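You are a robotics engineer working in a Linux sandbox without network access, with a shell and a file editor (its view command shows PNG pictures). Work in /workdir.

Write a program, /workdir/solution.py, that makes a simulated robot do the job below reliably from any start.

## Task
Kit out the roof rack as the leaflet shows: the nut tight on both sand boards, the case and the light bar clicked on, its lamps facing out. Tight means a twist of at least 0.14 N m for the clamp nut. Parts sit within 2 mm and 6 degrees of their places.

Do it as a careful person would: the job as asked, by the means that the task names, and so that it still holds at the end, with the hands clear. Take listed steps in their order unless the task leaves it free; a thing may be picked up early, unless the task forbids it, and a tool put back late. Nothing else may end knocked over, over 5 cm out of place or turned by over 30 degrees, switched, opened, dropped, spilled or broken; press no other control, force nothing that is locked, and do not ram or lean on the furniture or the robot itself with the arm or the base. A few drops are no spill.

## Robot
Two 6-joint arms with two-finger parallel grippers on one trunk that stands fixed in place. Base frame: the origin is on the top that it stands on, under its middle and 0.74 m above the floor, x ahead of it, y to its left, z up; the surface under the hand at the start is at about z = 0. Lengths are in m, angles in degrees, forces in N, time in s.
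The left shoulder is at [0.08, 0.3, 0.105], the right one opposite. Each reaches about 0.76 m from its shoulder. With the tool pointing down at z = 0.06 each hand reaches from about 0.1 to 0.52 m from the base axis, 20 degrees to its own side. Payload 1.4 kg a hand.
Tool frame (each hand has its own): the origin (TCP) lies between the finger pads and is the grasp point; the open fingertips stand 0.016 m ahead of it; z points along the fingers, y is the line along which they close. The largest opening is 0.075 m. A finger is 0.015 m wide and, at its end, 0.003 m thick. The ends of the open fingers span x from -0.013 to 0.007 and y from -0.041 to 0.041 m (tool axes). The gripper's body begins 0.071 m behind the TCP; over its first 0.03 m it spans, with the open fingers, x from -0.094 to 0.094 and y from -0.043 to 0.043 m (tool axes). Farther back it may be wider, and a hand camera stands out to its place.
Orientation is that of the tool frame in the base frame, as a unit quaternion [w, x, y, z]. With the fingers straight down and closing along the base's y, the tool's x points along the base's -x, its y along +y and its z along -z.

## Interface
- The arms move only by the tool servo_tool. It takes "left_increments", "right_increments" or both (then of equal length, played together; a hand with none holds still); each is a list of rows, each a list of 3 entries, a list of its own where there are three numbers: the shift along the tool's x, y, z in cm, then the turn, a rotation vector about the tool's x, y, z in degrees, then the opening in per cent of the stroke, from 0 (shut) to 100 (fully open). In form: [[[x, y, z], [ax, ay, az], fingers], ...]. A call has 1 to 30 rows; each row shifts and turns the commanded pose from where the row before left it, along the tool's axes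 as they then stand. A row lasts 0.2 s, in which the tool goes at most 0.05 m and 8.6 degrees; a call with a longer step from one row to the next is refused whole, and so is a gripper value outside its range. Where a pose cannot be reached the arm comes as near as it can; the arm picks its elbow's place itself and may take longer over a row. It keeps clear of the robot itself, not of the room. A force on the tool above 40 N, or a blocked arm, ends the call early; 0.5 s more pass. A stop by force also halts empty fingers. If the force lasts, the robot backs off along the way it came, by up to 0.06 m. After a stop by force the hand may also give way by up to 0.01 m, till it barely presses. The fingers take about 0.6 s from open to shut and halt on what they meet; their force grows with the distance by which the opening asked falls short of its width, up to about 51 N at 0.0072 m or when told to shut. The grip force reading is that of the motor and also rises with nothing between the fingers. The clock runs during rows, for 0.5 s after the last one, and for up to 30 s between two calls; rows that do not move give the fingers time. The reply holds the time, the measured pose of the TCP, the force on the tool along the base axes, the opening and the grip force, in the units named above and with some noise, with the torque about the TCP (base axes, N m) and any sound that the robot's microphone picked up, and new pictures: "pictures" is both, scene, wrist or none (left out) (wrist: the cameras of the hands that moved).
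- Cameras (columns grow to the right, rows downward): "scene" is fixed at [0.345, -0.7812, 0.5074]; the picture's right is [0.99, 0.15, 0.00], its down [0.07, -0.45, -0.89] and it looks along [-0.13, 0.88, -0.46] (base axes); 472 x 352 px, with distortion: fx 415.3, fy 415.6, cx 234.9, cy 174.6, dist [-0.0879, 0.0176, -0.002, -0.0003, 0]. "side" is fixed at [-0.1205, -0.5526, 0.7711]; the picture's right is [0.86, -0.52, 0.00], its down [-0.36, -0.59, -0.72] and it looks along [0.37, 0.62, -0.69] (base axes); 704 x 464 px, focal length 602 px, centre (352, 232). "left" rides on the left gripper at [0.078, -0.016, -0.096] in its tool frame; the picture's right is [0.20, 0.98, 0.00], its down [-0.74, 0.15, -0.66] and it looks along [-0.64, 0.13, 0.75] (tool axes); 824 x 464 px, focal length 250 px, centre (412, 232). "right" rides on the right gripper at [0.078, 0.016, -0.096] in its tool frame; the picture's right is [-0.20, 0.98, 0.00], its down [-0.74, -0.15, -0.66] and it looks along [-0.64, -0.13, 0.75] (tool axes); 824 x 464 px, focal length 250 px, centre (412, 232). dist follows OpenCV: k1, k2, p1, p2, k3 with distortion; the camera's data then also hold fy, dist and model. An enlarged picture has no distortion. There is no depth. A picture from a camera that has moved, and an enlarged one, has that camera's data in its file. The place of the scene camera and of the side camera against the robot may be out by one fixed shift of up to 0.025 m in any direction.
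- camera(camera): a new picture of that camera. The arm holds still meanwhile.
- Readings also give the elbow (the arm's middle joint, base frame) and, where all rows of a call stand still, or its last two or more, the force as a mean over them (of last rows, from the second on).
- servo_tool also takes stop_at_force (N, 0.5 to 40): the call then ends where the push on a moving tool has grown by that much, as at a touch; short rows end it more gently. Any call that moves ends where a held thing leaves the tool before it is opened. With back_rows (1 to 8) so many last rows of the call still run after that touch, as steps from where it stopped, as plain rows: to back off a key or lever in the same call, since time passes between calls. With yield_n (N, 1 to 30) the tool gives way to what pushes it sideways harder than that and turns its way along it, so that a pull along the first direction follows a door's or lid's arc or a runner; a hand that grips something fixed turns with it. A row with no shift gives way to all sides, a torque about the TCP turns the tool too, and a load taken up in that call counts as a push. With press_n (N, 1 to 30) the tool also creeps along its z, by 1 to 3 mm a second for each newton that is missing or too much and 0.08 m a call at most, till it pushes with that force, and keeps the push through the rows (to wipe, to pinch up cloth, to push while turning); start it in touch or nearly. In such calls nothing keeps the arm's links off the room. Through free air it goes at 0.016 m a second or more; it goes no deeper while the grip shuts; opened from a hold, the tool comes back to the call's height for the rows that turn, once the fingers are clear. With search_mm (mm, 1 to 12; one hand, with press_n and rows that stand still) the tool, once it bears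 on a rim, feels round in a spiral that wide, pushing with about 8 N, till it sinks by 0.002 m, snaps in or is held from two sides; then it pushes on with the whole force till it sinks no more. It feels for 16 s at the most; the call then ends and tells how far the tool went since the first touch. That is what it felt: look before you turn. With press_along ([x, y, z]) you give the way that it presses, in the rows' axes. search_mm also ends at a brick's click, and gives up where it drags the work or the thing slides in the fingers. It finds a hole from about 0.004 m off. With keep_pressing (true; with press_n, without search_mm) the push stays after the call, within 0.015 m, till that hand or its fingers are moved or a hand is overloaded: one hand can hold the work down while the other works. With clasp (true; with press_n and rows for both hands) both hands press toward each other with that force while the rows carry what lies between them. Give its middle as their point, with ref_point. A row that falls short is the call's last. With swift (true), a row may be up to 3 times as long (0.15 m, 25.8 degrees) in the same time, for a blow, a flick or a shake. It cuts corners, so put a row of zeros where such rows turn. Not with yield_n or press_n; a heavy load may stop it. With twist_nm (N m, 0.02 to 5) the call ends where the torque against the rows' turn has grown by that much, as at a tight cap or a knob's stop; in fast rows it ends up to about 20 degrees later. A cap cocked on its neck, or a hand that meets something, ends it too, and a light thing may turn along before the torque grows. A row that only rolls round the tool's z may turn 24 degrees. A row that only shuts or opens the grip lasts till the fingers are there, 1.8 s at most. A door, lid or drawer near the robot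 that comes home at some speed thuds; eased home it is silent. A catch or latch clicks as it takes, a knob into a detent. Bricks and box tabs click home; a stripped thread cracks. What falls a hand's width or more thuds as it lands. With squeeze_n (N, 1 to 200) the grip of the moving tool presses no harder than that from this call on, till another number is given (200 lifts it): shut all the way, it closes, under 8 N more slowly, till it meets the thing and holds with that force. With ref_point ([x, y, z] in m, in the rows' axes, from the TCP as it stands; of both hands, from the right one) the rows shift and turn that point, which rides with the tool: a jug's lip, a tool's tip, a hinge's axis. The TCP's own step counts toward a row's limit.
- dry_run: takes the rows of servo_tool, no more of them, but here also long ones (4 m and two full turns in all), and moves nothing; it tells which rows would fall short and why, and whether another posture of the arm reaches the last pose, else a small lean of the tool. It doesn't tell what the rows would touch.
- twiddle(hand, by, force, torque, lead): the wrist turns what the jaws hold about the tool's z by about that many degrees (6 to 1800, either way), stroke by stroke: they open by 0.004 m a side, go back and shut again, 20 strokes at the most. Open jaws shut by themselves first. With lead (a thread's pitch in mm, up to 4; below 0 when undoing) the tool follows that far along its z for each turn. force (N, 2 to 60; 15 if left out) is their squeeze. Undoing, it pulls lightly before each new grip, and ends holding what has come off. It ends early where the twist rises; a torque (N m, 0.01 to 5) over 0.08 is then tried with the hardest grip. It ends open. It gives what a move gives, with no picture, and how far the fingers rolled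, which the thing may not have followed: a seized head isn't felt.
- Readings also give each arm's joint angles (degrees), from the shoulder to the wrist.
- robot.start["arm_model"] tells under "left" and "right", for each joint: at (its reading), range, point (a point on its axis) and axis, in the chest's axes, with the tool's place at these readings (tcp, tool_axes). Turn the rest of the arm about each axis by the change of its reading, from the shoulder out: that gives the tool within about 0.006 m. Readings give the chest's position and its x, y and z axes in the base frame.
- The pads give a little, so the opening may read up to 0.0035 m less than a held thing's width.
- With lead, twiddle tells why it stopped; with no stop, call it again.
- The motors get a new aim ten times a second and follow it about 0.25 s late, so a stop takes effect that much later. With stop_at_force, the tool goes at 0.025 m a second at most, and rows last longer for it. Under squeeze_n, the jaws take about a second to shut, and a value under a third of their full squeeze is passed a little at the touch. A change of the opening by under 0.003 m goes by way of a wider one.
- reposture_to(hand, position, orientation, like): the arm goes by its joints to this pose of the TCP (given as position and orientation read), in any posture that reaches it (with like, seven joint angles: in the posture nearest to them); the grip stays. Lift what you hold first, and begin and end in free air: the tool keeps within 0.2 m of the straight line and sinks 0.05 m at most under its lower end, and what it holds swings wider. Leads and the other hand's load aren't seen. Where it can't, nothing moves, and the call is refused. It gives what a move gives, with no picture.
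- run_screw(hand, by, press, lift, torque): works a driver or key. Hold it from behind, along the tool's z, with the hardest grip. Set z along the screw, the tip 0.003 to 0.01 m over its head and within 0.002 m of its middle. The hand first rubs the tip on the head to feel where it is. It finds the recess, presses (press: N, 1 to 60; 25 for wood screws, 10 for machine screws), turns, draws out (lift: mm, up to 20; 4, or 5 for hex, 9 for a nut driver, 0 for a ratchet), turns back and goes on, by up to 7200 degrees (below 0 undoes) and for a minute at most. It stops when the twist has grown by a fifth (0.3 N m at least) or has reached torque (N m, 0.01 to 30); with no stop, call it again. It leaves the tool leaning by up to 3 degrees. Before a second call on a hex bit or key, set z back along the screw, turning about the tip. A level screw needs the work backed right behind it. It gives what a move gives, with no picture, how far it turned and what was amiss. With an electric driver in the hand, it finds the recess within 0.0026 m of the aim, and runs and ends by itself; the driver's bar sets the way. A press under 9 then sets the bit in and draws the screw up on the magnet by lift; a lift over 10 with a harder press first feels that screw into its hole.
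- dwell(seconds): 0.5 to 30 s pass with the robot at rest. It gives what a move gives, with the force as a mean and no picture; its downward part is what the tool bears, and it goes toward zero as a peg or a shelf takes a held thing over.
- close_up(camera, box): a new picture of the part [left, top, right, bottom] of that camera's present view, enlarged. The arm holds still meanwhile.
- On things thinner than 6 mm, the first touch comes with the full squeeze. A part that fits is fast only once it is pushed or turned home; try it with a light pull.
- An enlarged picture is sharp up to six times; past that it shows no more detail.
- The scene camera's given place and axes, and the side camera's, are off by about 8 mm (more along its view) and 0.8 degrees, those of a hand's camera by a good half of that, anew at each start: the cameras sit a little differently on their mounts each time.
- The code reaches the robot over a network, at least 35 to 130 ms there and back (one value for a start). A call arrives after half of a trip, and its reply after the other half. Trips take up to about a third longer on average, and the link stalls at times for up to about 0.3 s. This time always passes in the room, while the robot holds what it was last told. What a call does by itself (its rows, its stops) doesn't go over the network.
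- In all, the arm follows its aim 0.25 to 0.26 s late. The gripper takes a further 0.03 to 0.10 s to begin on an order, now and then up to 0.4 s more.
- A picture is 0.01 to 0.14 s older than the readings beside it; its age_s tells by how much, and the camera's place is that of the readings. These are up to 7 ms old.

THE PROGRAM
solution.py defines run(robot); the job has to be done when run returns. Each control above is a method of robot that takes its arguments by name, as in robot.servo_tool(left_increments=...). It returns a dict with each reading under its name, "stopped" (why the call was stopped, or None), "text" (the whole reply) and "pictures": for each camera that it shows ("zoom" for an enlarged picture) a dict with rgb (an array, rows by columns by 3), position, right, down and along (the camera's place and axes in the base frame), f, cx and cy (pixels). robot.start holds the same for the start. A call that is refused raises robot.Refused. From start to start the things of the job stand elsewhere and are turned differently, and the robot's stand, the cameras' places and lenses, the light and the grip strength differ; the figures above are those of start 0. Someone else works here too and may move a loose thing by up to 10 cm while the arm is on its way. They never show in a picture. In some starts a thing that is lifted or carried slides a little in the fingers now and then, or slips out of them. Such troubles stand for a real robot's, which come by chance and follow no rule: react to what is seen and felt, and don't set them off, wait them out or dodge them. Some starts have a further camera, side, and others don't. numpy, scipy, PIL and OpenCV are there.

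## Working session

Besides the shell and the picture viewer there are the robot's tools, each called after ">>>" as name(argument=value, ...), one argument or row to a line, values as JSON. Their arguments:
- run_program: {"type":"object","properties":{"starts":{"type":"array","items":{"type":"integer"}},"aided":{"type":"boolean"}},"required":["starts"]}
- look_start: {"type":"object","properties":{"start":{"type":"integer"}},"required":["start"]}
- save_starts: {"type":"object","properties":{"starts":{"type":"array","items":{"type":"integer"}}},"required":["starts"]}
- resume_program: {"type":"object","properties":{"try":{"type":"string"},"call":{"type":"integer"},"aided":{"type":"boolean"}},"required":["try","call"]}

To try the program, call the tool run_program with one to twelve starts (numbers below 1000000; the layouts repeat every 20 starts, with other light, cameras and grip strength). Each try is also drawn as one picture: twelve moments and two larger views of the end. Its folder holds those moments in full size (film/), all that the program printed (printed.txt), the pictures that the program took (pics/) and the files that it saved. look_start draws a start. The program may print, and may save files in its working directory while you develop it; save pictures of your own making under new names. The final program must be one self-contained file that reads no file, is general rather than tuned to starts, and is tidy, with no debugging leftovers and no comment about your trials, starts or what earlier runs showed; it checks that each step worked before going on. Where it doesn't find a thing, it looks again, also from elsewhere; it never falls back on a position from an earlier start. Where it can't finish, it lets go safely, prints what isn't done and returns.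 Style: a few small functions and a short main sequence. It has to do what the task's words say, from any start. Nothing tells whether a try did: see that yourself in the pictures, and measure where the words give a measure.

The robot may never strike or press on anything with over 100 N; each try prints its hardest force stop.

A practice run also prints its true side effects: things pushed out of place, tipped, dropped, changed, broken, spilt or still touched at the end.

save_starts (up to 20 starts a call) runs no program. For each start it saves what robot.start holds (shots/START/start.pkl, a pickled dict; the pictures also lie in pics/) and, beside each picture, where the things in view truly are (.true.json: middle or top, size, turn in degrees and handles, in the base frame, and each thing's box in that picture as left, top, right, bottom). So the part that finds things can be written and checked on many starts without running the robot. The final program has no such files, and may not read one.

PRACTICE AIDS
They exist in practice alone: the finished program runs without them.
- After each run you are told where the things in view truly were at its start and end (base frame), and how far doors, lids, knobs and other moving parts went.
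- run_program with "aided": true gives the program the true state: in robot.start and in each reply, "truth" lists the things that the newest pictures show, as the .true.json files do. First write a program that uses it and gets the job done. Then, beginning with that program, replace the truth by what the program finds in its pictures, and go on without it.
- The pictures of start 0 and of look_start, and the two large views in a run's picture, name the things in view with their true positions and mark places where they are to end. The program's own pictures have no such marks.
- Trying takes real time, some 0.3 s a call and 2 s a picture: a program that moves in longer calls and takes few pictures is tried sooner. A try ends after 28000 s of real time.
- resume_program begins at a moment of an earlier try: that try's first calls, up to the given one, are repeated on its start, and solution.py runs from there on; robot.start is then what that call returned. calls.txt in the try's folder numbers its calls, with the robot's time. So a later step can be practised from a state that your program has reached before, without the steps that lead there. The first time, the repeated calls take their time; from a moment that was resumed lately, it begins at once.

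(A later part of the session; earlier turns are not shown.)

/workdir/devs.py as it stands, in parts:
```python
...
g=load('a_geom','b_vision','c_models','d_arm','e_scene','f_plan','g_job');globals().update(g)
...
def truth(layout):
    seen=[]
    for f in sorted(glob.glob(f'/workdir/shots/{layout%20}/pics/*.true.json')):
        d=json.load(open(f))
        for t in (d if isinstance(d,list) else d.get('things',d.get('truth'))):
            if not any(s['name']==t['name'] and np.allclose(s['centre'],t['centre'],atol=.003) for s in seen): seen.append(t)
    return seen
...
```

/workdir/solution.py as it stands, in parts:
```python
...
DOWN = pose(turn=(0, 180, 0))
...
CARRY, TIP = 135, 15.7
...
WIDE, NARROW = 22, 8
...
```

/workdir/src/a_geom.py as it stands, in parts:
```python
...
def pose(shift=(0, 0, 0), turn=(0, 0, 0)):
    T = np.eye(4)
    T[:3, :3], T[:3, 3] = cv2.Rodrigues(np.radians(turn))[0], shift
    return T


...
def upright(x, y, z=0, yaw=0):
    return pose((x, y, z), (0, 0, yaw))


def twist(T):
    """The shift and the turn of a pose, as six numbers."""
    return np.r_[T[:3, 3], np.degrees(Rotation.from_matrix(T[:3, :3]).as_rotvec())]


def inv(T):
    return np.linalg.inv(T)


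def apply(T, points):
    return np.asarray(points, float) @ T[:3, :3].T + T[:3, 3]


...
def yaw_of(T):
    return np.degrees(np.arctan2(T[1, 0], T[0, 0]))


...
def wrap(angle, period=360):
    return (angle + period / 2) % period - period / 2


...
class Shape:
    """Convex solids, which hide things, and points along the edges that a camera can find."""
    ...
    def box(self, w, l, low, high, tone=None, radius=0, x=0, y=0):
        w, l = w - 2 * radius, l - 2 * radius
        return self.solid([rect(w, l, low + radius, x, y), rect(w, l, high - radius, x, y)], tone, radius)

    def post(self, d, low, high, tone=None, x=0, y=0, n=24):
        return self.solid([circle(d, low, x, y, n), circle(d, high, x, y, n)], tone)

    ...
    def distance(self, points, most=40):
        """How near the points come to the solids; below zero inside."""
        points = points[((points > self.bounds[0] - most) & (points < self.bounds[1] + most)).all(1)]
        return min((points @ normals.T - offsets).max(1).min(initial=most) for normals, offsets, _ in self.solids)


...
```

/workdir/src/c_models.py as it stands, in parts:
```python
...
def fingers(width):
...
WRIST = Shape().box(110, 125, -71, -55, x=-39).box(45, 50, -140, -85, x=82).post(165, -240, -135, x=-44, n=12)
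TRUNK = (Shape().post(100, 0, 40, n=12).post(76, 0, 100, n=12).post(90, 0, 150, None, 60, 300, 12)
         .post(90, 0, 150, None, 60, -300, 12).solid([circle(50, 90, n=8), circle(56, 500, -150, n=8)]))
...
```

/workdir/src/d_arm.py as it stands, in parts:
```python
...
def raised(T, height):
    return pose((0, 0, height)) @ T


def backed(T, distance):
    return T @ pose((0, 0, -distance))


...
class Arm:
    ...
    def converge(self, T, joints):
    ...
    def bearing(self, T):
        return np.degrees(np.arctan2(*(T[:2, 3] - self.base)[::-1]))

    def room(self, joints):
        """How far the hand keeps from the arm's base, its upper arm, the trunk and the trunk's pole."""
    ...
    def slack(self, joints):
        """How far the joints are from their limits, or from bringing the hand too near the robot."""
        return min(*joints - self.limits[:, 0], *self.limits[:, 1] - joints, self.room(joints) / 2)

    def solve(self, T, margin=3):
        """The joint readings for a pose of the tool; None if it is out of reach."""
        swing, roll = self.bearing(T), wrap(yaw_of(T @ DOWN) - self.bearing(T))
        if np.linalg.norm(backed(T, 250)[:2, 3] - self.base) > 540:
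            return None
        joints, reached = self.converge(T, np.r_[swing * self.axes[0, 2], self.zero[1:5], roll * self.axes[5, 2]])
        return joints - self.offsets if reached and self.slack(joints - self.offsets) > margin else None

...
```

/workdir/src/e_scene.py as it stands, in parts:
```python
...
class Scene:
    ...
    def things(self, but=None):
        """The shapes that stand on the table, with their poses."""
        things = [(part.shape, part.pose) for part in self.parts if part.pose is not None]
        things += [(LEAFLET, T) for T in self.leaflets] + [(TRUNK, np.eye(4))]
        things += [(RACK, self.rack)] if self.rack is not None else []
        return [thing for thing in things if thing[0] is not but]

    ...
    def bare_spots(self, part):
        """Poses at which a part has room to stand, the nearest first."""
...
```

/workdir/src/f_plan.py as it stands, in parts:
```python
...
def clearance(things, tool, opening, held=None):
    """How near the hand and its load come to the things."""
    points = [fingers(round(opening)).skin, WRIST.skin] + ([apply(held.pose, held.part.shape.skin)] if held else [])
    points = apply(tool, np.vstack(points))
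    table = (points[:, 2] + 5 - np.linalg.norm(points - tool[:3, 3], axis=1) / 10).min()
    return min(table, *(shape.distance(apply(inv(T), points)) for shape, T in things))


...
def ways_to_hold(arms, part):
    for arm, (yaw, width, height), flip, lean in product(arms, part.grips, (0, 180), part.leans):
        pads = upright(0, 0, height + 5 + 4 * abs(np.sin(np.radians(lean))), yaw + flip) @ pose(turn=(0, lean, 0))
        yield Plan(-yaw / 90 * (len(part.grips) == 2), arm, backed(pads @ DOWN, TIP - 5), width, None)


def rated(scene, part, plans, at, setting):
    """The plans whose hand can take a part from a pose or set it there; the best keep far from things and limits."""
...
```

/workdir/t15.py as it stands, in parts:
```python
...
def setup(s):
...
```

```bash
cd /workdir; cat src/g_job.py src/z_dev.py; cat t15.py
```

```text
# ----------------------------------------------------------------- looking

SURVEY = ((-15, 250, 75), (15, 280, 75), (45, 250, 75), (75, 200, 75), (45, 250, 0), (45, 250, -100),
          (15, 280, -75), (-15, 250, 0), (-15, 280, -75), (-35, 220, -110))
SWINGS = 0, 7, -7, 14


def sweep(scene, swing):
    """Pictures of the whole table from both hands."""
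    shots = []
    for arm in scene.arms:
        for bearing, radius, roll in SURVEY:
            travel(scene, arm, arm.polar(bearing + swing, radius, 205, roll, 15))
            shots.append(arm.shoot())
    return shots


def survey(scene):
    """Finds the rack, the leaflets and the parts, and learns the joints' offsets from the rack."""
    shots = []
    for swing in SWINGS:
        shots += sweep(scene, swing)
        scene.find_rack(shots)
        if scene.rack is not None:
            break
    else:
        raise Trouble("the rack was not found")
    scene.find_leaflets(shots)
    nearer = []
    for arm, roll in product(scene.arms, (-70, 0, 70)):
        T = outlook(scene, arm, scene.rack @ upright(30, -20, DECK), 130, (roll, roll / 2))
        if T is not None:
            travel(scene, arm, T)
            nearer.append(arm.shoot())
    scene.find_rack(nearer)
    scene.leaflets = []
    scene.find_leaflets(shots)
    scene.spot(shots + nearer, scene.parts)


def around(shape, T, margin):
    return apply(T, list(product(*(shape.bounds + [[-margin], [margin]]).T)))


def measure(scene, arm, part, spread, turns=(0,)):
    """Fits a part, in any of the turns, in an enlarged picture; tells whether it is there."""
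    view = arm.shoot(around(part.shape, part.pose, 2 * spread + 3)).view(scene.things(part.shape), spread < 4)
    guesses = [part.pose @ upright(0, 0, 0, turn) for turn in turns]
    fit = match(view, part.shape, guesses, (spread, spread, min(spread, 4), 1.5, 1.5, 1.5 * spread), restarts=60)
    if fit.share > .7:
        part.pose = fit.pose
    return fit.share > .7


def inspect(scene, part):
    """Looks at a part from near by and from aslant, to learn where it stands and which way it faces."""
    arm = scene.nearest_arm(part.pose)
    aslant = (yaw_of(part.pose) + 45 - arm.bearing(part.pose)) * arm.inward
    rolls = sorted(range(-105, 106, 15), key=lambda roll: abs(wrap(roll - aslant, 90)) + abs(roll) / 8)
    T = outlook(scene, arm, raised(part.pose, part.size[2]), 65, rolls)
    if T is None:
        return False
    travel(scene, arm, T)
    expected = part.pose
    scene.spot([arm.shoot()], [part])
    if part.pose is None:
        part.pose = expected
    part.pose = upright(*part.pose[:3, 3], yaw_of(part.pose))
    return measure(scene, arm, part, 4, part.doubts)


def find(scene, part):
    part.mistaken = []
    for swing in SWINGS[1:]:
        if part.pose is not None:
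            if inspect(scene, part):
                return
            part.mistaken.append(part.pose)
        scene.spot(sweep(scene, swing), [other for other in scene.parts if other is part or other.pose is None])
    if part.pose is None or not inspect(scene, part):
        raise Trouble(f"the {part.name} was not found")


def look_at_load(arm):
    """Measures how the held part sits in the fingers, where it may have slid; tells whether it is seen."""
    shape, expected = arm.held.part.shape, arm.tool @ arm.held.pose
    view = arm.shoot(around(shape, expected, 6)).view(lenient=True)
    fit = match(view, shape, [expected], (4, .7, 4, 1.5, 8, 1.5), arm.tool, restarts=120)
    if fit.share > .65:
        arm.held = arm.held._replace(pose=inv(arm.tool) @ fit.pose)
    return fit.share > .65


def look_at_place(scene, arm, place):
    """Where a place on the rack lies, as this hand sees it from here."""
    near = scene.rack @ place
    load = [(arm.held.part.shape, arm.tool @ arm.held.pose)] if arm.held else []
    for size in (170, 400):
        view = arm.shoot(apply(near, rect(size, size, 0))).view(scene.things(RACK) + load)
        fit = match(view, RACK, [scene.rack], (4, 4, 3, 1.2, 1.2, 1.5), upright(*near[:3, 3]), restarts=30)
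        if fit.share > .72:
            return fit.pose @ place
    raise Trouble("the rack is not seen")


def look_at_both(scene, arm, place):
    if not look_at_load(arm):
        raise Trouble(f"the {arm.held.part.name} is not seen in the fingers")
    return look_at_place(scene, arm, place)


# ---------------------------------------------------------------- handling

STROKE_ROLL = 108


def off(T, goal):
    """How far a pose is from a goal: sideways, in height, and in its turn."""
    miss = twist(inv(goal) @ T)
    return np.array([np.hypot(*miss[:2]), abs(miss[2]), np.linalg.norm(miss[3:])])


def pick(scene, part, plan):
    arm = plan.arm
    arm.opening = min(plan.width + WIDE, STROKE)
    travel(scene, arm, backed(part.pose @ plan.grasp, part.over + 8))
    for spread in (6, 2, 2):
        if not measure(scene, arm, part, spread):
            raise Trouble(f"the {part.name} is no longer there")
        aim = backed(upright(*part.pose[:3, 3], yaw_of(part.pose)) @ plan.grasp, part.over)
        if (off(arm.tool, aim) < (1.5, 3, 2)).all():
            break
        arm.settle(aim, 1.2)
    arm.move(arm.line(backed(aim, -part.over)), 2, arm.solve(backed(aim, (inv(arm.tool) @ aim)[2, 3]), 0))
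    arm.squeeze(part.squeeze)
    if abs(arm.width - plan.width) > 4.5:
        arm.grip(plan.width + WIDE)
        arm.withdraw(backed(arm.tool, part.over + 8))
        raise Trouble(f"the fingers missed the {part.name}")
    arm.held, part.pose = Held(part, inv(plan.grasp), arm.width, part.pose), None
    arm.move(arm.line(backed(arm.tool, part.over + 8)), 3)
    look_at_load(arm)


def let_go(scene, arm):
    """Eases the push, opens the fingers as far as there is room, and takes the hand up."""
    arm.press(1, 4)
    held, arm.held, things = arm.held, None, scene.things()
    openings = [min(arm.width + gap, STROKE) for gap in (WIDE, 18, 14, NARROW + 2)]
    held.part.pose = arm.tool @ held.pose
    arm.grip(next((width for width in openings if clearance(things, arm.tool, width) > 2.5), openings[-1]))
    arm.withdraw(raised(arm.tool, held.part.over + 12))


def set_aside(scene, arm, goal):
    travel(scene, arm, raised(goal @ inv(arm.held.pose), 25))
    look_at_load(arm)
    arm.settle(raised(goal @ inv(arm.held.pose), 7), 2)
    arm.press(3, 10)
    let_go(scene, arm)


def align(scene, arm, place):
    """Brings the held part just above the mount of a place."""
    for _ in range(4):
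        above = look_at_both(scene, arm, place) @ upright(0, 0, arm.held.part.entry + 4)
        before = off(arm.tool @ arm.held.pose, above)
        if (before > (.9, 3, 1.5)).any():
            arm.settle(above @ inv(arm.held.pose), .8)
        if (before < (3, 6, 3)).all() and (off(arm.tool @ arm.held.pose, above) < (1, 4, 1.5)).all():
            break


def seat(scene, arm, place):
    """Lowers the held part onto its mount; where it misses, lifts it and aims against the miss."""
    part, aim = arm.held.part, place
    travel(scene, arm, raised(scene.rack @ place @ inv(arm.held.pose), part.entry + 14))
    for _ in range(6):
        align(scene, arm, aim)
        clicked = False
        for force in (5, 10, 16):
            clicked |= arm.press(force, 12)
            x, y, z = (inv(look_at_both(scene, arm, place)) @ arm.tool @ arm.held.pose)[:3, 3]
            if z - part.thread < 3.5 and (clicked or not part.clicks):
                return
            if np.hypot(x, y) > 1.6:
                break
        aim = aim @ upright(*np.clip((-x / 2, -y / 2), -1, 1))
        arm.press(1, 4)
        arm.withdraw(raised(arm.tool, part.entry + 16 - z))
    raise Trouble(f"the {part.name} does not go onto its mount")


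def tighten(scene, nut):
    """Runs the nut down in strokes of the wrist, until it stays at the foot of the stud and resists or slips."""
    arm, firm, low = scene.nearest_arm(nut.pose), 0, 0
    hand = upright(0, 0, nut.grips[0][2] + TIP, arm.bearing(nut.pose) + STROKE_ROLL - yaw_of(nut.pose)) @ DOWN
    arm.opening = 55
    travel(scene, arm, raised(nut.pose @ hand, 22))
    foot = look_at_place(scene, arm, nut.place)[2, 3]
    for _ in range(30):
        if not measure(scene, arm, nut, 2):
            raise Trouble("the clamp nut is not on its stud")
        nut.pose = upright(*nut.pose[:3, 3], yaw_of(nut.pose))
        arm.settle(nut.pose @ hand, 1.5)
        arm.squeeze(48)
        stopped = arm.servo([np.r_[0, 0, 0, 0, 0, 2 * STROKE_ROLL / 15]] * 15, press_n=3, twist_nm=.35)
        low = low + 1 if nut.pose[2, 3] < foot + 1.5 else 0
        firm = firm + 1 if low and (stopped or arm.reply[arm.side + "_torque"][2] > .22) else 0
        arm.grip(55)
        arm.withdraw(raised(arm.tool, 26))
        if firm == 3 or low == 8:
            return
        arm.move([arm.solve(raised(nut.pose @ hand, 26))])
    raise Trouble("the clamp nut does not get tight")


def check(scene, arm, part, place):
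    goal = part.pose = look_at_place(scene, arm, place)
    if not measure(scene, arm, part, 2) or (off(part.pose, goal) > (2.5, 2.5, 6)).any():
        raise Trouble(f"the {part.name} does not sit in its place")
    part.pose, part.done = scene.rack @ place, True


def mount(scene, part):
    """Takes a part to its place, or to a bare spot from which it can be taken there."""
    find(scene, part)
    place = min(part.places, key=lambda place: off(part.pose, scene.rack @ place).sum())
    if not (part.thread and (off(part.pose, scene.rack @ place) < (5, part.thread + 3, 20)).all()):
        plan = plan_move(scene, part, [scene.rack @ place for place in part.places])
        if plan.arm is None:
            raise Trouble(f"the {part.name} is out of reach")
        pick(scene, part, plan)
        if plan.goal[2, 3] < DECK / 2:
            return set_aside(scene, plan.arm, plan.goal)
        arm, place = plan.arm, inv(scene.rack) @ plan.goal
        seat(scene, arm, place)
        let_go(scene, arm)
    if part.thread:
        tighten(scene, part)
        arm = scene.nearest_arm(part.pose)
    check(scene, arm, part, place)


def put_back(scene):
    """Frees the hands: a load goes back to where it was taken from, or else down where it is."""
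    for arm in scene.arms:
        if arm.held and not attempt(set_aside, scene, arm, arm.held.origin) and arm.held:
            arm.press(3, 30)
            let_go(scene, arm)


def attempt(step, scene, *arguments):
    try:
        step(scene, *arguments)
        return True
    except (Trouble, scene.arms[0].robot.Refused) as trouble:
        print(trouble)
        return False


def run(robot):
    scene = Scene([Arm(robot, "right"), Arm(robot, "left")])
    if any(attempt(survey, scene) for _ in range(2)):
        for part in scene.parts:
            for _ in range(7):
                if not part.done and not attempt(mount, scene, part):
                    attempt(put_back, scene)
            if not part.done:
                break
    for arm in scene.arms:
        attempt(cross, scene, arm, arm.polar(*PARK))
    undone = [part.name for part in scene.parts if not part.done]
    print("Not done: " + ", ".join(undone) if undone else "The rack is kitted out.")


# ======================= development only =======================
import pickle as _pickle, time as _time, traceback as _tb, os as _os, json as _json
np.set_printoptions(precision=1, suppress=True, linewidth=220)
_CFG = {}
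_DEV = dict(n=0, k=0, t0=_time.time(), view=None)


def _log(*a):
    with open('log.txt', 'a') as f:
        print(f"[{_DEV['n']}|{_time.time() - _DEV['t0']:.0f}s]", *a, file=f)


def _pack(r):
    r = dict(r)
    r['pictures'] = {k: {**p, 'rgb': cv2.imencode('.png', p['rgb'])[1]} for k, p in r.get('pictures', {}).items()}
    return r


def _unpack(r):
    r = dict(r)
    r['pictures'] = {k: {**p, 'rgb': cv2.imdecode(p['rgb'], 1)} for k, p in r.get('pictures', {}).items()}
    return r


def _read(path):
    out = []
    with open(path, 'rb') as f:
        try:
            while True: out.append(_pickle.load(f))
        except EOFError: return out


class _Done(BaseException): pass


class _Robot:
    def __init__(s, robot, replay=()):
        s.real, s.replay, s.f = robot, list(replay), open('log.pkl', 'wb')
        s.Refused = robot.Refused if robot else RuntimeError
        s.start = _unpack(s.replay.pop(0)[2]) if s.replay else robot.start
        _pickle.dump(('start', {'n': _DEV['n']}, _pack(s.start)), s.f)

    def __getattr__(s, name):
        def call(**kw):
            _DEV['n'] += 1
            if s.replay:
                nm, _, r = s.replay.pop(0)
                if nm != name: raise RuntimeError(f'replay diverged at {_DEV["n"]}: {nm} vs {name}')
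                r = _unpack(r)
            elif s.real is None: raise _Done()
            else: r = getattr(s.real, name)(**kw)
            _pickle.dump((name, kw, _pack(r)), s.f); s.f.flush()
            _DEV['reply'] = r
            extra = {k: v for k, v in kw.items() if 'increments' not in k and k not in ('camera', 'box', 'press_along')}
            if extra or r.get('stopped') or 'heard' in r['text'] or 'reach' in r['text']:
                keep = [l for l in r['text'].split('\n') if not l.startswith(('left_', 'right_', 'chest', 'time:')) and 'joints allow' not in l]
                _log('   CALL', name, extra, 't', r.get('time'), [(r[h + '_position'], r[h + '_wrist_force'], r[h + '_torque'][2], r[h + '_joint angles'][-1]) for h in ('left', 'right') if h + '_increments' in kw and name != 'dry_run'], '| stopped:', r.get('stopped'), '|', ' / '.join(keep)[:700])
            return r
        return call


def _overlay(view, shape, T, tag):
    im = np.ascontiguousarray((255 * (view.rgb / 255.) ** .7).astype(np.uint8))
    l = Outline(view, shape, T)
    if len(l.point):
        o, suit = l.crossings(2); ok = ((np.abs(o) < 1.2) & (suit > .15)).any(1)
        for p, good in zip(l.pixel, ok):
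            cv2.circle(im, tuple(int(round(c)) for c in p * 16), 20, (0, 255, 0) if good else (255, 0, 255), -1, cv2.LINE_AA, 4)
    cv2.putText(im, f"{_DEV['n']} {tag}", (5, 22), 0, .7, (255, 255, 0), 2)
    cv2.imwrite(f"ov_{_DEV['n']:04d}_{tag}.jpg", im[..., ::-1])


def _trace(name, show):
    inner = globals()[name]
    def outer(*a, **k):
        try: r = inner(*a, **k)
        except Trouble as e:
            _log('  !', name, e); raise
        show(r, *a, **k)
        return r
    globals()[name] = outer


def _keep(r, view, shape, *a, **k):
    _DEV['last'] = (view, shape, r)


def _fit(tag):
    v, shape, f = _DEV['last']; _overlay(v, shape, f.pose, tag)
    return f'{tag} share {f.share:.2f} n {f.support:.0f}'


def _brief(T): return None if T is None else twist(T)


_trace('refine', _keep); _trace('match', _keep)
_trace('measure', lambda r, sc, arm, part, *a: _log('  ', _fit('measure'), _brief(_DEV['last'][2].pose), r))
_trace('look_at_load', lambda r, arm: _log('  ', _fit('load'), 'tool in part', twist(inv(arm.held.pose) @ DOWN), 'w', round(arm.width, 1)))
_trace('look_at_place', lambda r, sc, arm, place: _log('  ', _fit('rack'), twist(inv(sc.rack @ place) @ r), *(['LOAD AT', twist(inv(r) @ arm.tool @ arm.held.pose)] if arm.held else [])))
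_trace('off', lambda r, T, goal: _log('     off', twist(inv(goal) @ T)))
_trace('plan_move', lambda p, sc, part, goals: _log('PLAN', part.name, _brief(part.pose), round(p.score, 1), p.arm and (p.arm.side, twist(p.grasp @ DOWN), _brief(p.goal))))
_trace('survey', lambda r, sc: _log('SURVEY rack', _brief(sc.rack), 'sightings', [sum(s[0] is a for s in sc.sightings) for a in sc.arms], [a.offsets for a in sc.arms], [twist(T)[[0, 1, 5]] for T in sc.leaflets], *[f'\n     {p.name} {_brief(p.pose)}' for p in sc.parts]))
for _n in ('find', 'put_back', 'let_go', 'travel', 'pick', 'seat', 'check', 'set_aside', 'inspect', 'tighten'):
    _trace(_n, lambda r, *a, _n=_n: _n in ('travel', 'let_go', 'find') or _log(' =', _n, r if r is not None else ''))
_settle, _move = Arm.settle, Arm.move


def _dev_move(arm, stations, stride=8, start=None):
    _move(arm, stations, stride, start)
    if stride < 5:
        aim = arm.pose_at(stations[-1])
        _log('       move', stride, 'miss', (arm.tool - aim)[:3, 3])


Arm.move = _dev_move
_run, _mount = run, mount


def mount(scene, part):
    state = dict(scene={k: v for k, v in vars(scene).items() if k not in ('arms', 'parts', 'sightings')},
                 sightings=[(a.side, j, T) for a, j, T in scene.sightings],
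                 arms=[{k: getattr(a, k) for k in ('offsets', 'joints', 'width', 'opening', 'mount')} for a in scene.arms],
                 parts=[{k: getattr(p, k) for k in ('pose', 'done', 'mistaken')} for p in scene.parts])
    _pickle.dump(state, open(f"snap_{_DEV['n']}.pkl", 'wb'))
    _log('#### MOUNT', part.name)
    return _mount(scene, part)


def _restore(scene):
    state = _pickle.load(open(f"{_CFG['run']}/snap_{_CFG['snap']}.pkl", 'rb'))
    vars(scene).update(state['scene'])
    scene.sightings = [([a for a in scene.arms if a.side == h][0], j, T) for h, j, T in state['sightings']]
    for o, d in zip(scene.arms + scene.parts, state['arms'] + state['parts']): vars(o).update(d)


def run(robot):
    replay = []
    if 'run' in _CFG:
        L = _read(_CFG['run'] + '/log.pkl'); first = L[0][1].get('n', 0); n = _DEV['n'] = _CFG.get('snap', 0)
        replay = L[:1] + L[1 + n - first:1 + _CFG.get('upto', n) - first]
        if n: globals()['survey'] = _restore
    try: _run(_Robot(robot, replay))
    except _Done: pass
    except Exception:
        _log(_tb.format_exc()); print(_tb.format_exc()[-600:])
    _log('END', _DEV.get('reply', {}).get('time'))
from devs import *
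import sys
cal=pickle.load(open('cal9.pkl','rb'))
NAME={'first':'sand board','second':'sand board','clamp':'clamp nut','light':'light bar','cargo':'model cargo case','cool':'model cool box','green':'model jerry can','red':'model jerry can','extinguisher':'model extinguisher'}
def setup(s):
    arms,S=survey_shots(s);sc=Scene(arms);sc.rack=cal[s][0];tr=truth(s)
    [setattr(a,"offsets",o) for a,o in zip(arms,cal[s][1])];sc.find_leaflets(S);sc.spot(S,[])
    for p in sc.parts:
        c=[t for t in tr if t['name']==NAME[p.name.split()[0]]]
        if not c: continue
        t=c[-1 if p.name[:3] in('sec','red') else 0]
        p.pose=upright(*np.array(t['centre'][:2])*1000,t['foot_top_z'][0]*1000,t['yaw']+{'light':90,'green':180,'red':180}.get(p.name.split()[0],0))
    return sc
if __name__=='__main__':
  for s in map(int,sys.argv[1:]):
    sc=setup(s);print(s,twist(sc.rack)[[0,1,5]])
    for p in sc.parts:
        if p.pose is None: continue
        t=time.time();goals=[sc.rack@p.place@upright(0,0,0,y) for y in p.turns];pl=plan_move(sc,p,goals);o=''
        if pl.arm and pl.goal[2,3]<1: o='stop'+str(twist(pl.goal)[[0,1,5]])
        if not(o or pl.score<19): p.pose,p.done=goals[0],True;continue
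        print(f'   {p.name[:9]:9} {twist(p.pose)[[0,1,5]]}',o,f'{pl.score:.1f}',pl.arm and pl.arm.side,pl.arm and round(tilt_of(pl.grasp@DOWN)),round(time.time()-t,1))
        p.pose,p.done=goals[0],True
```

```bash
cd /workdir; cat devs.py; cat > t28.py <<'EOF'
from t15 import *
sc=setup(28)
p=[p for p in sc.parts if p.name.startswith('red')][0]
print(twist(p.pose)); print(sc.arms[0].limits, sc.arms[0].points)
for plan in ways_to_hold(sc.arms,p):
    T=p.pose@plan.grasp; a=plan.arm
    swing, roll = a.bearing(T), wrap(yaw_of(T @ DOWN) - a.bearing(T))
    j,ok=a.converge(T, np.r_[swing * a.axes[0, 2], a.zero[1:5], roll * a.axes[5, 2]])
    if ok: print(a.side, twist(plan.grasp@DOWN)[3:], j-a.offsets, 'room',round(a.room(j-a.offsets)), 'slack',round(a.slack(j-a.offsets),1))
EOF
python3 t28.py
```

```text
from dev import *
import os,time
g=load('a_geom','b_vision','c_models','d_arm','e_scene','f_plan','g_job');globals().update(g)
np.set_printoptions(precision=1,suppress=True,linewidth=200)
def truth(layout):
    seen=[]
    for f in sorted(glob.glob(f'/workdir/shots/{layout%20}/pics/*.true.json')):
        d=json.load(open(f))
        for t in (d if isinstance(d,list) else d.get('things',d.get('truth'))):
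            if not any(s['name']==t['name'] and np.allclose(s['centre'],t['centre'],atol=.003) for s in seen): seen.append(t)
    return seen
def survey_shots(s):
    d=f'/workdir/runs/009_start{s}/pics/';out=[];arms=[]
    class R: start=pickle.load(open(f'/workdir/shots/{s%20}/start.pkl','rb'))
    for h in('right','left'):
        p=R.start['pictures'][h]=picfile(d+'000_'+h);W=campose(p)@inv(nominal(h))
        R.start[h+'_position']=W[:3,3]/1000;R.start[h+'_orientation']=np.roll(Rotation.from_matrix(W[:3,:3]).as_quat(),1)
        A=Arm(R,h);arms.append(A)
        for f in sorted(glob.glob(d+f'*_{h}.png')):
            p=picfile(f[:-4]);A.joints=A.solve(campose(p)@inv(nominal(h)),-10);sh=A.shot(p);sh.name=os.path.basename(f)[:-4];out.append(sh)
    return arms,out
def wire(im,v,shape,T,col=(0,255,0)):
    for rings in shape.rings:
        px=v.pixels(apply(T,rings)).round().astype(int)
        for r in px: cv2.polylines(im,[r],True,col,1)
        for r in px.transpose(1,0,2): cv2.polylines(im,[np.ascontiguousarray(r)],False,col,1)
def draw(view,items,k=1,gamma=.7):
    im=(255*(view.rgb/255.)**gamma).astype(np.uint8)
    if k!=1: im=cv2.resize(im,None,fx=k,fy=k,interpolation=cv2.INTER_CUBIC)
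    im=np.ascontiguousarray(im)
    for shape,T in items:
        l=Outline(view,shape,T)
        if not len(l.point): continue
        off,suit=l.crossings(2);ok=((np.abs(off)<1.2)&(suit>.15)).any(1)
        for p,o in zip(l.pixel,ok): cv2.circle(im,tuple(int(round(c)) for c in ((p+.5)*k-.5)*16),18,(0,255,0) if o else (255,0,255),-1,cv2.LINE_AA,4)
    return im
def scatter(x,y,bad,title,W=560,H=400):
    im=np.full((H,W,3),255,np.uint8);x0,x1,y0,y1=x.min(),x.max(),y.min(),y.max()
    f=lambda a,b:(int(40+(a-x0)/(x1-x0)*(W-50)),int(H-25-(b-y0)/(y1-y0)*(H-45)))
    for v in np.linspace(x0,x1,7): cv2.line(im,f(v,y0),f(v,y1),(220,)*3);cv2.putText(im,f'{v:.0f}',(f(v,y0)[0]-15,H-8),0,.4,(0,0,0))
    for v in np.linspace(y0,y1,7): cv2.line(im,f(x0,v),f(x1,v),(220,)*3);cv2.putText(im,f'{v:.0f}',(2,f(x0,v)[1]+4),0,.4,(0,0,0))
    for a,b,c in zip(x,y,bad): cv2.circle(im,f(a,b),3,(230,0,0) if c else (0,170,0),-1)
    cv2.putText(im,title,(50,14),0,.5,(0,0,0));return im
[ 145. -270.    0.    0.    0.   95.]
[[-148.  173.]
 [ -88.  118.]
 [   2.  175.]
 [ -88.   88.]
 [   2.  178.]
 [-118.  118.]] [[  59.9 -300.    64.1]
 [  79.9 -299.8  105. ]
 [ 193.4 -298.8  343.4]
 [ 445.1 -296.7  359.7]
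 [ 483.3 -296.4  285. ]
 [ 443.2 -296.4  250.4]]
right [  0. -45.   0.] [ -34.9  -21.4  149.4   85.2   53.9 -139.6] room -40 slack -21.6
right [  0. -30.   0.] [ -13.3  -38.4  150.4   78.9   58.6 -110.7] room -43 slack -21.7
right [  0. -15.   0.] [ 16.7 -44.8 150.6  71.8  72.4 -77.7] room -42 slack -21.2
right [ 0. -0.  0.] [ 41.6 -36.9 149.6  68.1  87.1 -53.2] room -40 slack -20.0
right [ 0. 15.  0.] [ 56.1 -21.7 146.8  67.7  96.3 -37.7] room -34 slack -17.2
right [ 0. 30.  0.] [ 64.   -4.4 142.9  68.9 101.7 -27.3] room -28 slack -13.9
right [ 0. 45.  0.] [ 68.3  12.9 138.3  71.7 105.2 -19.5] room -21 slack -10.7
right [ 68.9  -0.  166.3] [ 57.5 -10.3 143.2  86.7 112.2 151.6] room -42 slack -33.6
right [ 46.6  -0.  173.9] [ 44.2 -27.7 146.7  82.1 109.6 133.5] room -34 slack -16.9
right [ 23.5  -0.  178.5] [ 20.8 -41.1 149.6  76.7 101.4 106.6] room -43 slack -21.4
right [  0.  -0. 180.] [ -9.4 -43.1 151.6  72.4  87.   75.8] room -46 slack -22.9
right [-23.5   0.  178.5] [-32.6 -32.1 151.8  70.3  75.1  51.6] room -42 slack -21.0
right [-46.6   0.  173.9] [-45.6 -14.6 150.5  68.8  68.3  35.6] room -38 slack -19.0
right [-68.9   0.  166.3] [-52.4   4.8 147.7  68.4  64.3  24.4] room -38 slack -19.0
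right [ 35.2 -35.2  84.9] [  11.4    0.3  135.1   90.3   82.1 -175.4] room -5 slack -57.4
right [ 23.5 -23.5  87.8] [  13.6  -17.2  141.9   85.9   82.5 -172.4] room -24 slack -54.4
right [ 11.8 -11.8  89.4] [  18.3  -36.3  148.5   83.3   83.5 -167. ] room -43 slack -49.0
right [ 0. -0. 90.] [  31.7  -56.9  154.3   83.5   87.1 -153.1] room -71 slack -35.3
right [-11.8  11.8  89.4] [ 96.6 -67.  158.7  89.8 102.  -88.2] room -90 slack -44.9
right [-23.5  23.5  87.8] [154.5 -43.9 163.8  87.7 101.5 -26.8] room -103 slack -51.7
right [-35.2  35.2  84.9] [166.3 -14.8 165.5  73.7  99.7 -13.4] room -104 slack -52.1
right [-35.2 -35.2 -84.9] [110.8 -59.5 159.3  96.8 129.8 112.2] room -85 slack -42.7
right [-23.5 -23.5 -87.8] [ 35.7 -70.7 156.5  68.7 102.1  27.3] room -67 slack -33.7
right [-11.8 -11.8 -89.4] [ 19.4 -50.2 152.4  64.2  90.9  14.1] room -41 slack -20.6
right [ -0.  -0. -90.] [ 14.1 -29.8 146.7  64.   87.    9.3] room -20 slack -10.1
right [ 11.8  11.8 -89.4] [ 11.7 -11.2 140.   67.   85.2   6.6] room -10 slack -4.8
right [ 23.5  23.5 -87.8] [ 10.4   5.9 133.   71.8  84.1   4.8] room 3 slack 1.6
right [ 35.2  35.2 -84.9] [  9.7  21.7 126.4  77.7  83.3   3.3] room 14 slack 6.9
left [ 0. 15.  0.] [ 78.9  46.9  60.4  57.8  85.8 175. ] room 115 slack -57.0
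left [ 0. 30.  0.] [ 78.6  35.4  88.6  26.2  84.7 175.1] room 103 slack -57.1
left [ 0. 45.  0.] [ 78.3  32.  106.9  -3.7  83.5 175.6] room 69 slack -57.6
left [ 68.9  -0.  166.3] [78.9 38.  80.6 16.5 83.9 -4. ] room 80 slack 40.0
left [ 46.6  -0.  173.9] [79.2 53.7 45.9 50.5 85.  -4.3] room 107 slack 37.5
```

```bash
cd /workdir; cat > t28.py <<'EOF'
from t15 import *
sc=setup(28)
for q in sc.parts[:7]: q.pose=sc.rack@q.place; q.done=True
p=[p for p in sc.parts if p.name.startswith('red')][0]
ways=list(ways_to_hold(sc.arms,p))
for pl in rated(sc,p,ways,p.pose,False): print('pick',pl.arm.side,twist(pl.grasp@DOWN),round(pl.score,1))
for pl in rated(sc,p,ways,sc.rack@p.place,True): print('place',pl.arm.side,twist(pl.grasp@DOWN),round(pl.score,1))
print(len(list(sc.bare_spots(p))))
for plan in ways:
    T=p.pose@plan.grasp
    ends = T, backed(T, p.over)
    st=[plan.arm.solve(e) for e in ends]
    if st[0] is not None: print(plan.arm.side, twist(plan.grasp@DOWN), st, [ [ (round(sh.distance(apply(inv(TT),apply(e,np.vstack([fingers(round(plan.width+WIDE)).skin,WRIST.skin])))),1)) for sh,TT in sc.things(p.shape)] for e in ends],clearance(sc.things(p.shape),T,plan.width+WIDE))
EOF
python3 t28.py
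```

```text
place right [ -7.6   0.   35.4   0.  -45.    0. ] 8.6
place right [ -5.3   0.   36.3   0.  -30.    0. ] 10.0
place right [ -2.8   0.   36.4   0.  -15.    0. ] 11.4
place right [-0.   0.  35.7  0.  -0.   0. ] 12.7
place right [ 2.8  0.  36.4  0.  15.   0. ] 9.0
place right [  0.   -0.   35.7   0.   -0.  180. ] 9.0
place right [ -2.8   0.   36.4 -23.5   0.  178.5] 10.8
place right [ -5.3   0.   36.3 -46.6   0.  173.9] 9.7
place right [  0.    7.6  35.4 -35.2 -35.2 -84.9] 8.1
place right [  0.    5.3  36.3 -23.5 -23.5 -87.8] 9.1
place right [  0.    2.8  36.4 -11.8 -11.8 -89.4] 10.3
place right [  0.    0.   35.7  -0.   -0.  -90. ] 11.0
place right [ -0.   -2.8  36.4  11.8  11.8 -89.4] 4.0
place left [  7.6  -0.   35.4  68.9  -0.  166.3] 7.8
place left [  5.3  -0.   36.3  46.6  -0.  173.9] 10.4
place left [  0.    5.3  36.3 -23.5  23.5  87.8] 5.4
place left [  0.    7.6  35.4 -35.2  35.2  84.9] 4.4
place left [  0.    7.6  35.4 -35.2 -35.2 -84.9] 5.9
448
right [ -0.   -7.6  35.4  35.2  35.2 -84.9] [array([  9.7,  21.7, 126.4,  77.7,  83.3,   3.3]), None] [[np.float64(40.0), np.float64(40.0), np.float64(40.0), np.float64(40.0), np.float64(40.0), np.float64(37.5), np.float64(-3.4), np.float64(-6.6), np.float64(40.0), np.float64(40.0), np.float64(33.1), np.float64(-3.5)], [np.float64(40.0), np.float64(40.0), np.float64(40.0), np.float64(40.0), np.float64(40.0), np.float64(33.0), np.float64(6.1), np.float64(3.6), np.float64(40.0), np.float64(40.0), np.float64(40.0), np.float64(-2.2)]] -6.574002642967103
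left [  7.6  -0.   35.4  68.9  -0.  166.3] [array([78.9, 38. , 80.6, 16.5, 83.9, -4. ]), array([78.7, 31.1, 86.3, 17.8, 83.8, -4.1])] [[np.float64(40.0), np.float64(40.0), np.float64(40.0), np.float64(40.0), np.float64(40.0), np.float64(40.0), np.float64(40.0), np.float64(40.0), np.float64(40.0), np.float64(40.0), np.float64(-17.0), np.float64(40.0)], [np.float64(40.0), np.float64(40.0), np.float64(40.0), np.float64(40.0), np.float64(40.0), np.float64(40.0), np.float64(40.0), np.float64(40.0), np.float64(40.0), np.float64(40.0), np.float64(4.1), np.float64(40.0)]] -17.024794512814196
left [  5.3  -0.   36.3  46.6  -0.  173.9] [array([79.2, 53.7, 45.9, 50.5, 85. , -4.3]), array([79.1, 47.8, 49.9, 52.4, 84.9, -4.5])] [[np.float64(40.0), np.float64(40.0), np.float64(40.0), np.float64(40.0), np.float64(40.0), np.float64(40.0), np.float64(40.0), np.float64(40.0), np.float64(40.0), np.float64(40.0), np.float64(-19.9), np.float64(40.0)], [np.float64(40.0), np.float64(40.0), np.float64(40.0), np.float64(40.0), np.float64(40.0), np.float64(40.0), np.float64(40.0), np.float64(40.0), np.float64(40.0), np.float64(40.0), np.float64(-6.4), np.float64(40.0)]] -19.888884537456306
```

```bash
cd /workdir; ls shots/8/pics; cat >> t28.py <<'EOF'
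print()
for plan in ways:
    T=p.pose@plan.grasp
    if plan.arm.solve(T) is None: continue
    for nm,sk in (('fing',fingers(round(plan.width+WIDE)).skin),('wrist',WRIST.skin)):
        P=apply(T,sk)
        for k,(n,o,_) in enumerate(TRUNK.solids):
            d=(P@n.T-o).max(1)
            if d.min()<3: print(plan.arm.side,nm,k,round(d.min()),sk[d.argmin()],P[d.argmin()])
EOF
python3 t28.py | tail -12; python3 -c "
from PIL import Image
a=Image.open('shots/8/pics/000_scene.png'); b=a.resize((944,704)); b.save('pics/a.png')"
```

```text
000_left.json
000_left.png
000_left.true.json
000_right.json
000_right.png
000_right.true.json
000_scene.json
000_scene.png
000_scene.true.json
000_side.json
000_side.png
000_side.true.json
place left [  0.    5.3  36.3 -23.5  23.5  87.8] 5.4
place left [  0.    7.6  35.4 -35.2  35.2  84.9] 4.4
place left [  0.    7.6  35.4 -35.2 -35.2 -84.9] 5.9
448
right [ -0.   -7.6  35.4  35.2  35.2 -84.9] [array([  9.7,  21.7, 126.4,  77.7,  83.3,   3.3]), None] [[np.float64(40.0), np.float64(40.0), np.float64(40.0), np.float64(40.0), np.float64(40.0), np.float64(37.5), np.float64(-3.4), np.float64(-6.6), np.float64(40.0), np.float64(40.0), np.float64(33.1), np.float64(-3.5)], [np.float64(40.0), np.float64(40.0), np.float64(40.0), np.float64(40.0), np.float64(40.0), np.float64(33.0), np.float64(6.1), np.float64(3.6), np.float64(40.0), np.float64(40.0), np.float64(40.0), np.float64(-2.2)]] -6.574002642967103
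left [  7.6  -0.   35.4  68.9  -0.  166.3] [array([78.9, 38. , 80.6, 16.5, 83.9, -4. ]), array([78.7, 31.1, 86.3, 17.8, 83.8, -4.1])] [[np.float64(40.0), np.float64(40.0), np.float64(40.0), np.float64(40.0), np.float64(40.0), np.float64(40.0), np.float64(40.0), np.float64(40.0), np.float64(40.0), np.float64(40.0), np.float64(-17.0), np.float64(40.0)], [np.float64(40.0), np.float64(40.0), np.float64(40.0), np.float64(40.0), np.float64(40.0), np.float64(40.0), np.float64(40.0), np.float64(40.0), np.float64(40.0), np.float64(40.0), np.float64(4.1), np.float64(40.0)]] -17.024794512814196
left [  5.3  -0.   36.3  46.6  -0.  173.9] [array([79.2, 53.7, 45.9, 50.5, 85. , -4.3]), array([79.1, 47.8, 49.9, 52.4, 84.9, -4.5])] [[np.float64(40.0), np.float64(40.0), np.float64(40.0), np.float64(40.0), np.float64(40.0), np.float64(40.0), np.float64(40.0), np.float64(40.0), np.float64(40.0), np.float64(40.0), np.float64(-19.9), np.float64(40.0)], [np.float64(40.0), np.float64(40.0), np.float64(40.0), np.float64(40.0), np.float64(40.0), np.float64(40.0), np.float64(40.0), np.float64(40.0), np.float64(40.0), np.float64(40.0), np.float64(-6.4), np.float64(40.0)]] -19.888884537456306

left fing 3 2 [-75. -50. -71.] [  94.8 -269.6  138.6]
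left wrist 3 -17 [-83.  -62.5 -55. ] [  83.8 -287.6  133. ]
left fing 3 -8 [-75. -50. -71.] [  97.3 -298.4  135.3]
left wrist 3 -20 [-72.  -62.5 -63. ] [  85.  -300.9  126.8]
```

View /workdir/pics/a.png

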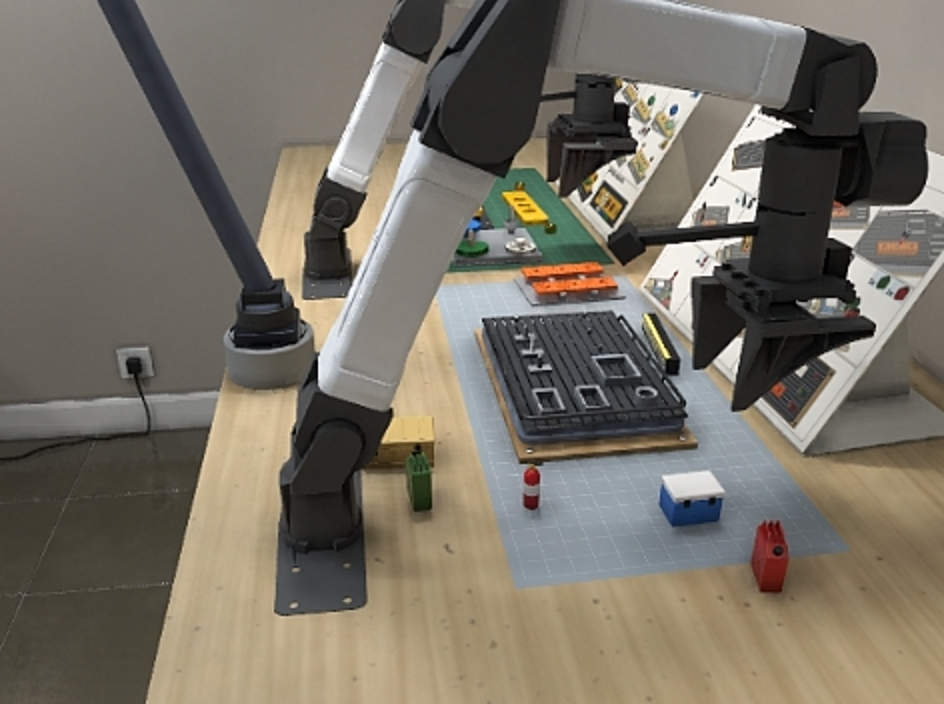

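```bash
cd /workdir; python3 - <<'EOF'
from devs import *
for L in (8,3):
  for t in truth(L): print(L,t['name'],np.round(np.array(t['centre'])*1000),np.round(np.array(t['size'])*1000),t['yaw'],[k for k in t if k not in('name','centre','size','yaw','box','foot_top_z')])
for L in range(20):
    n=[t['name'] for t in truth(L)]
    print(L,[ (k,n.count(k)) for k in ('sand board','clamp nut','light bar','model cargo case','model cool box','model jerry can','model extinguisher') if n.count(k)!=(2 if k in('sand board','model jerry can') else 1)])
EOF
```

```text
8 sand board [390. 214.  17.] [112.  32.   6.] 3.0 ['tilt']
8 sand board [394. 156.  17.] [112.  32.   6.] 3.0 ['tilt']
8 model jerry can [ 402. -414.   24.] [36. 17. 47.] 78.0 ['tilt']
8 model jerry can [ 145. -270.   24.] [36. 17. 47.] -85.0 ['tilt']
8 model extinguisher [ 240. -293.   22.] [14. 14. 44.] -22.0 ['tilt']
8 model cool box [ 372. -325.   16.] [45. 33. 32.] -179.0 ['tilt']
8 clamp nut [130. -44.   6.] [20. 20. 12.] 12.0 ['tilt']
8 model cargo case [ 130. -198.   15.] [72. 46. 30.] -4.0 ['tilt']
8 light bar [453. -18.  11.] [ 16. 128.  21.] -7.0 ['tilt']
8 spur gear [351. 322.  20.] [47. 47. 16.] -90.0 ['tilt']
8 input gear [351. 398.  32.] [24. 23. 52.] -90.0 ['tilt']
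8 gear block [313. 360.   6.] [132. 132.  12.] -90.0 ['tilt']
8 board rest [392. 185.   7.] [132. 100.  14.] 3.0 ['tilt']
8 output gear [275. 322.  27.] [53. 54. 42.] -90.0 ['tilt']
8 thumb nut [423. 430.   6.] [20. 20. 12.] -90.0 ['tilt']
8 idler gear [275. 398.  27.] [53. 54. 42.] -90.0 ['tilt']
3 sand board [258. 304.  17.] [112.  32.   6.] 10.0 ['tilt']
3 sand board [268. 247.  17.] [112.  32.   6.] 10.0 ['tilt']
3 model jerry can [ 252. -266.   24.] [36. 17. 47.] -126.0 ['tilt']
3 model jerry can [ 142. -138.   24.] [36. 17. 47.] -113.0 ['tilt']
3 model extinguisher [ 469. -271.   22.] [14. 14. 44.] 74.0 ['tilt']
3 model cool box [ 146. -241.   16.] [45. 33. 32.] -107.0 ['tilt']
3 clamp nut [207. 103.   6.] [20. 20. 12.] -26.0 ['tilt']
3 model cargo case [ 369. -217.   15.] [72. 46. 30.] -170.0 ['tilt']
3 light bar [436. 184.  11.] [ 16. 128.  21.] -153.0 ['tilt']
3 spur gear [351. 422.  20.] [47. 47. 16.] -90.0 ['tilt']
3 board rest [263. 276.   7.] [132. 100.  14.] 10.0 ['tilt']
3 output gear [275. 422.  27.] [53. 54. 42.] -90.0 ['tilt']
3 gear block [313. 460.   6.] [132. 132.  12.] -90.0 ['tilt']
3 input gear [351. 498.  32.] [24. 23. 52.] -90.0 ['tilt']
3 idler gear [275. 498.  27.] [53. 54. 42.] -90.0 ['tilt']
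3 thumb nut [423. 530.   6.] [20. 20. 12.] -90.0 ['tilt']
0 []
1 []
2 []
3 []
4 []
5 []
6 []
7 []
8 []
9 []
10 []
11 []
12 []
13 []
14 []
15 []
16 []
17 []
18 [('model jerry can', 1)]
19 []
```

```bash
cd /workdir; cat > t28.py <<'EOF'
from t15 import *
sc=setup(28)
for q in sc.parts[:6]: q.pose=sc.rack@q.place; q.done=True
p=[p for p in sc.parts if p.name.startswith('red')][0]
sc.parts[6].pose=None
print(twist(sc.rack))
W=Shape().box(110, 92, -101, -64, x=-39).box(45, 50, -140, -85, x=82).post(165, -240, -135, x=-44, n=12)
g['WRIST']=W
a=sc.arms[0]
for h in (20,28):
 for lean in (22,30,37,45,52):
  for yaw in (270,):
    pads = upright(0, 0, h + 5 + 4 * abs(np.sin(np.radians(lean))), yaw) @ pose(turn=(0, lean, 0))
    T=p.pose@backed(pads@DOWN,TIP-5)
    out=[]
    for E in (T,backed(T,p.over-h+20),raised(T,p.over-h+20)):
        j=a.solve(E,-20)
        out.append((j[3].round(),round(a.room(j)),round(clearance(sc.things(p.shape),E,34+WIDE))))
    print(h,lean,out)
EOF
python3 t28.py
```

```text
[294.7 -69.2   0.    0.    0.   -0.8]
20 22 [(np.float64(69.0), -4, -1), (np.float64(77.0), 10, 25), (np.float64(78.0), 6, 22)]
20 30 [(np.float64(72.0), 3, 2), (np.float64(80.0), 16, 21), (np.float64(81.0), 10, 28)]
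20 37 [(np.float64(74.0), 8, -2), (np.float64(82.0), 20, 14), (np.float64(83.0), 13, 20)]
20 45 [(np.float64(78.0), 14, -7), (np.float64(85.0), 24, -1), (np.float64(86.0), 16, 6)]
20 52 [(np.float64(81.0), 17, -7), (np.float64(88.0), 27, -1), (np.float64(88.0), 18, -1)]
28 22 [(np.float64(71.0), -2, 7), (np.float64(77.0), 9, 26), (np.float64(78.0), 6, 22)]
28 30 [(np.float64(74.0), 4, 9), (np.float64(80.0), 14, 22), (np.float64(81.0), 10, 28)]
28 37 [(np.float64(76.0), 9, 0), (np.float64(82.0), 19, 16), (np.float64(83.0), 13, 20)]
28 45 [(np.float64(79.0), 14, -4), (np.float64(85.0), 22, -2), (np.float64(86.0), 16, 6)]
28 52 [(np.float64(82.0), 17, -6), (np.float64(88.0), 25, -2), (np.float64(88.0), 18, -1)]
```

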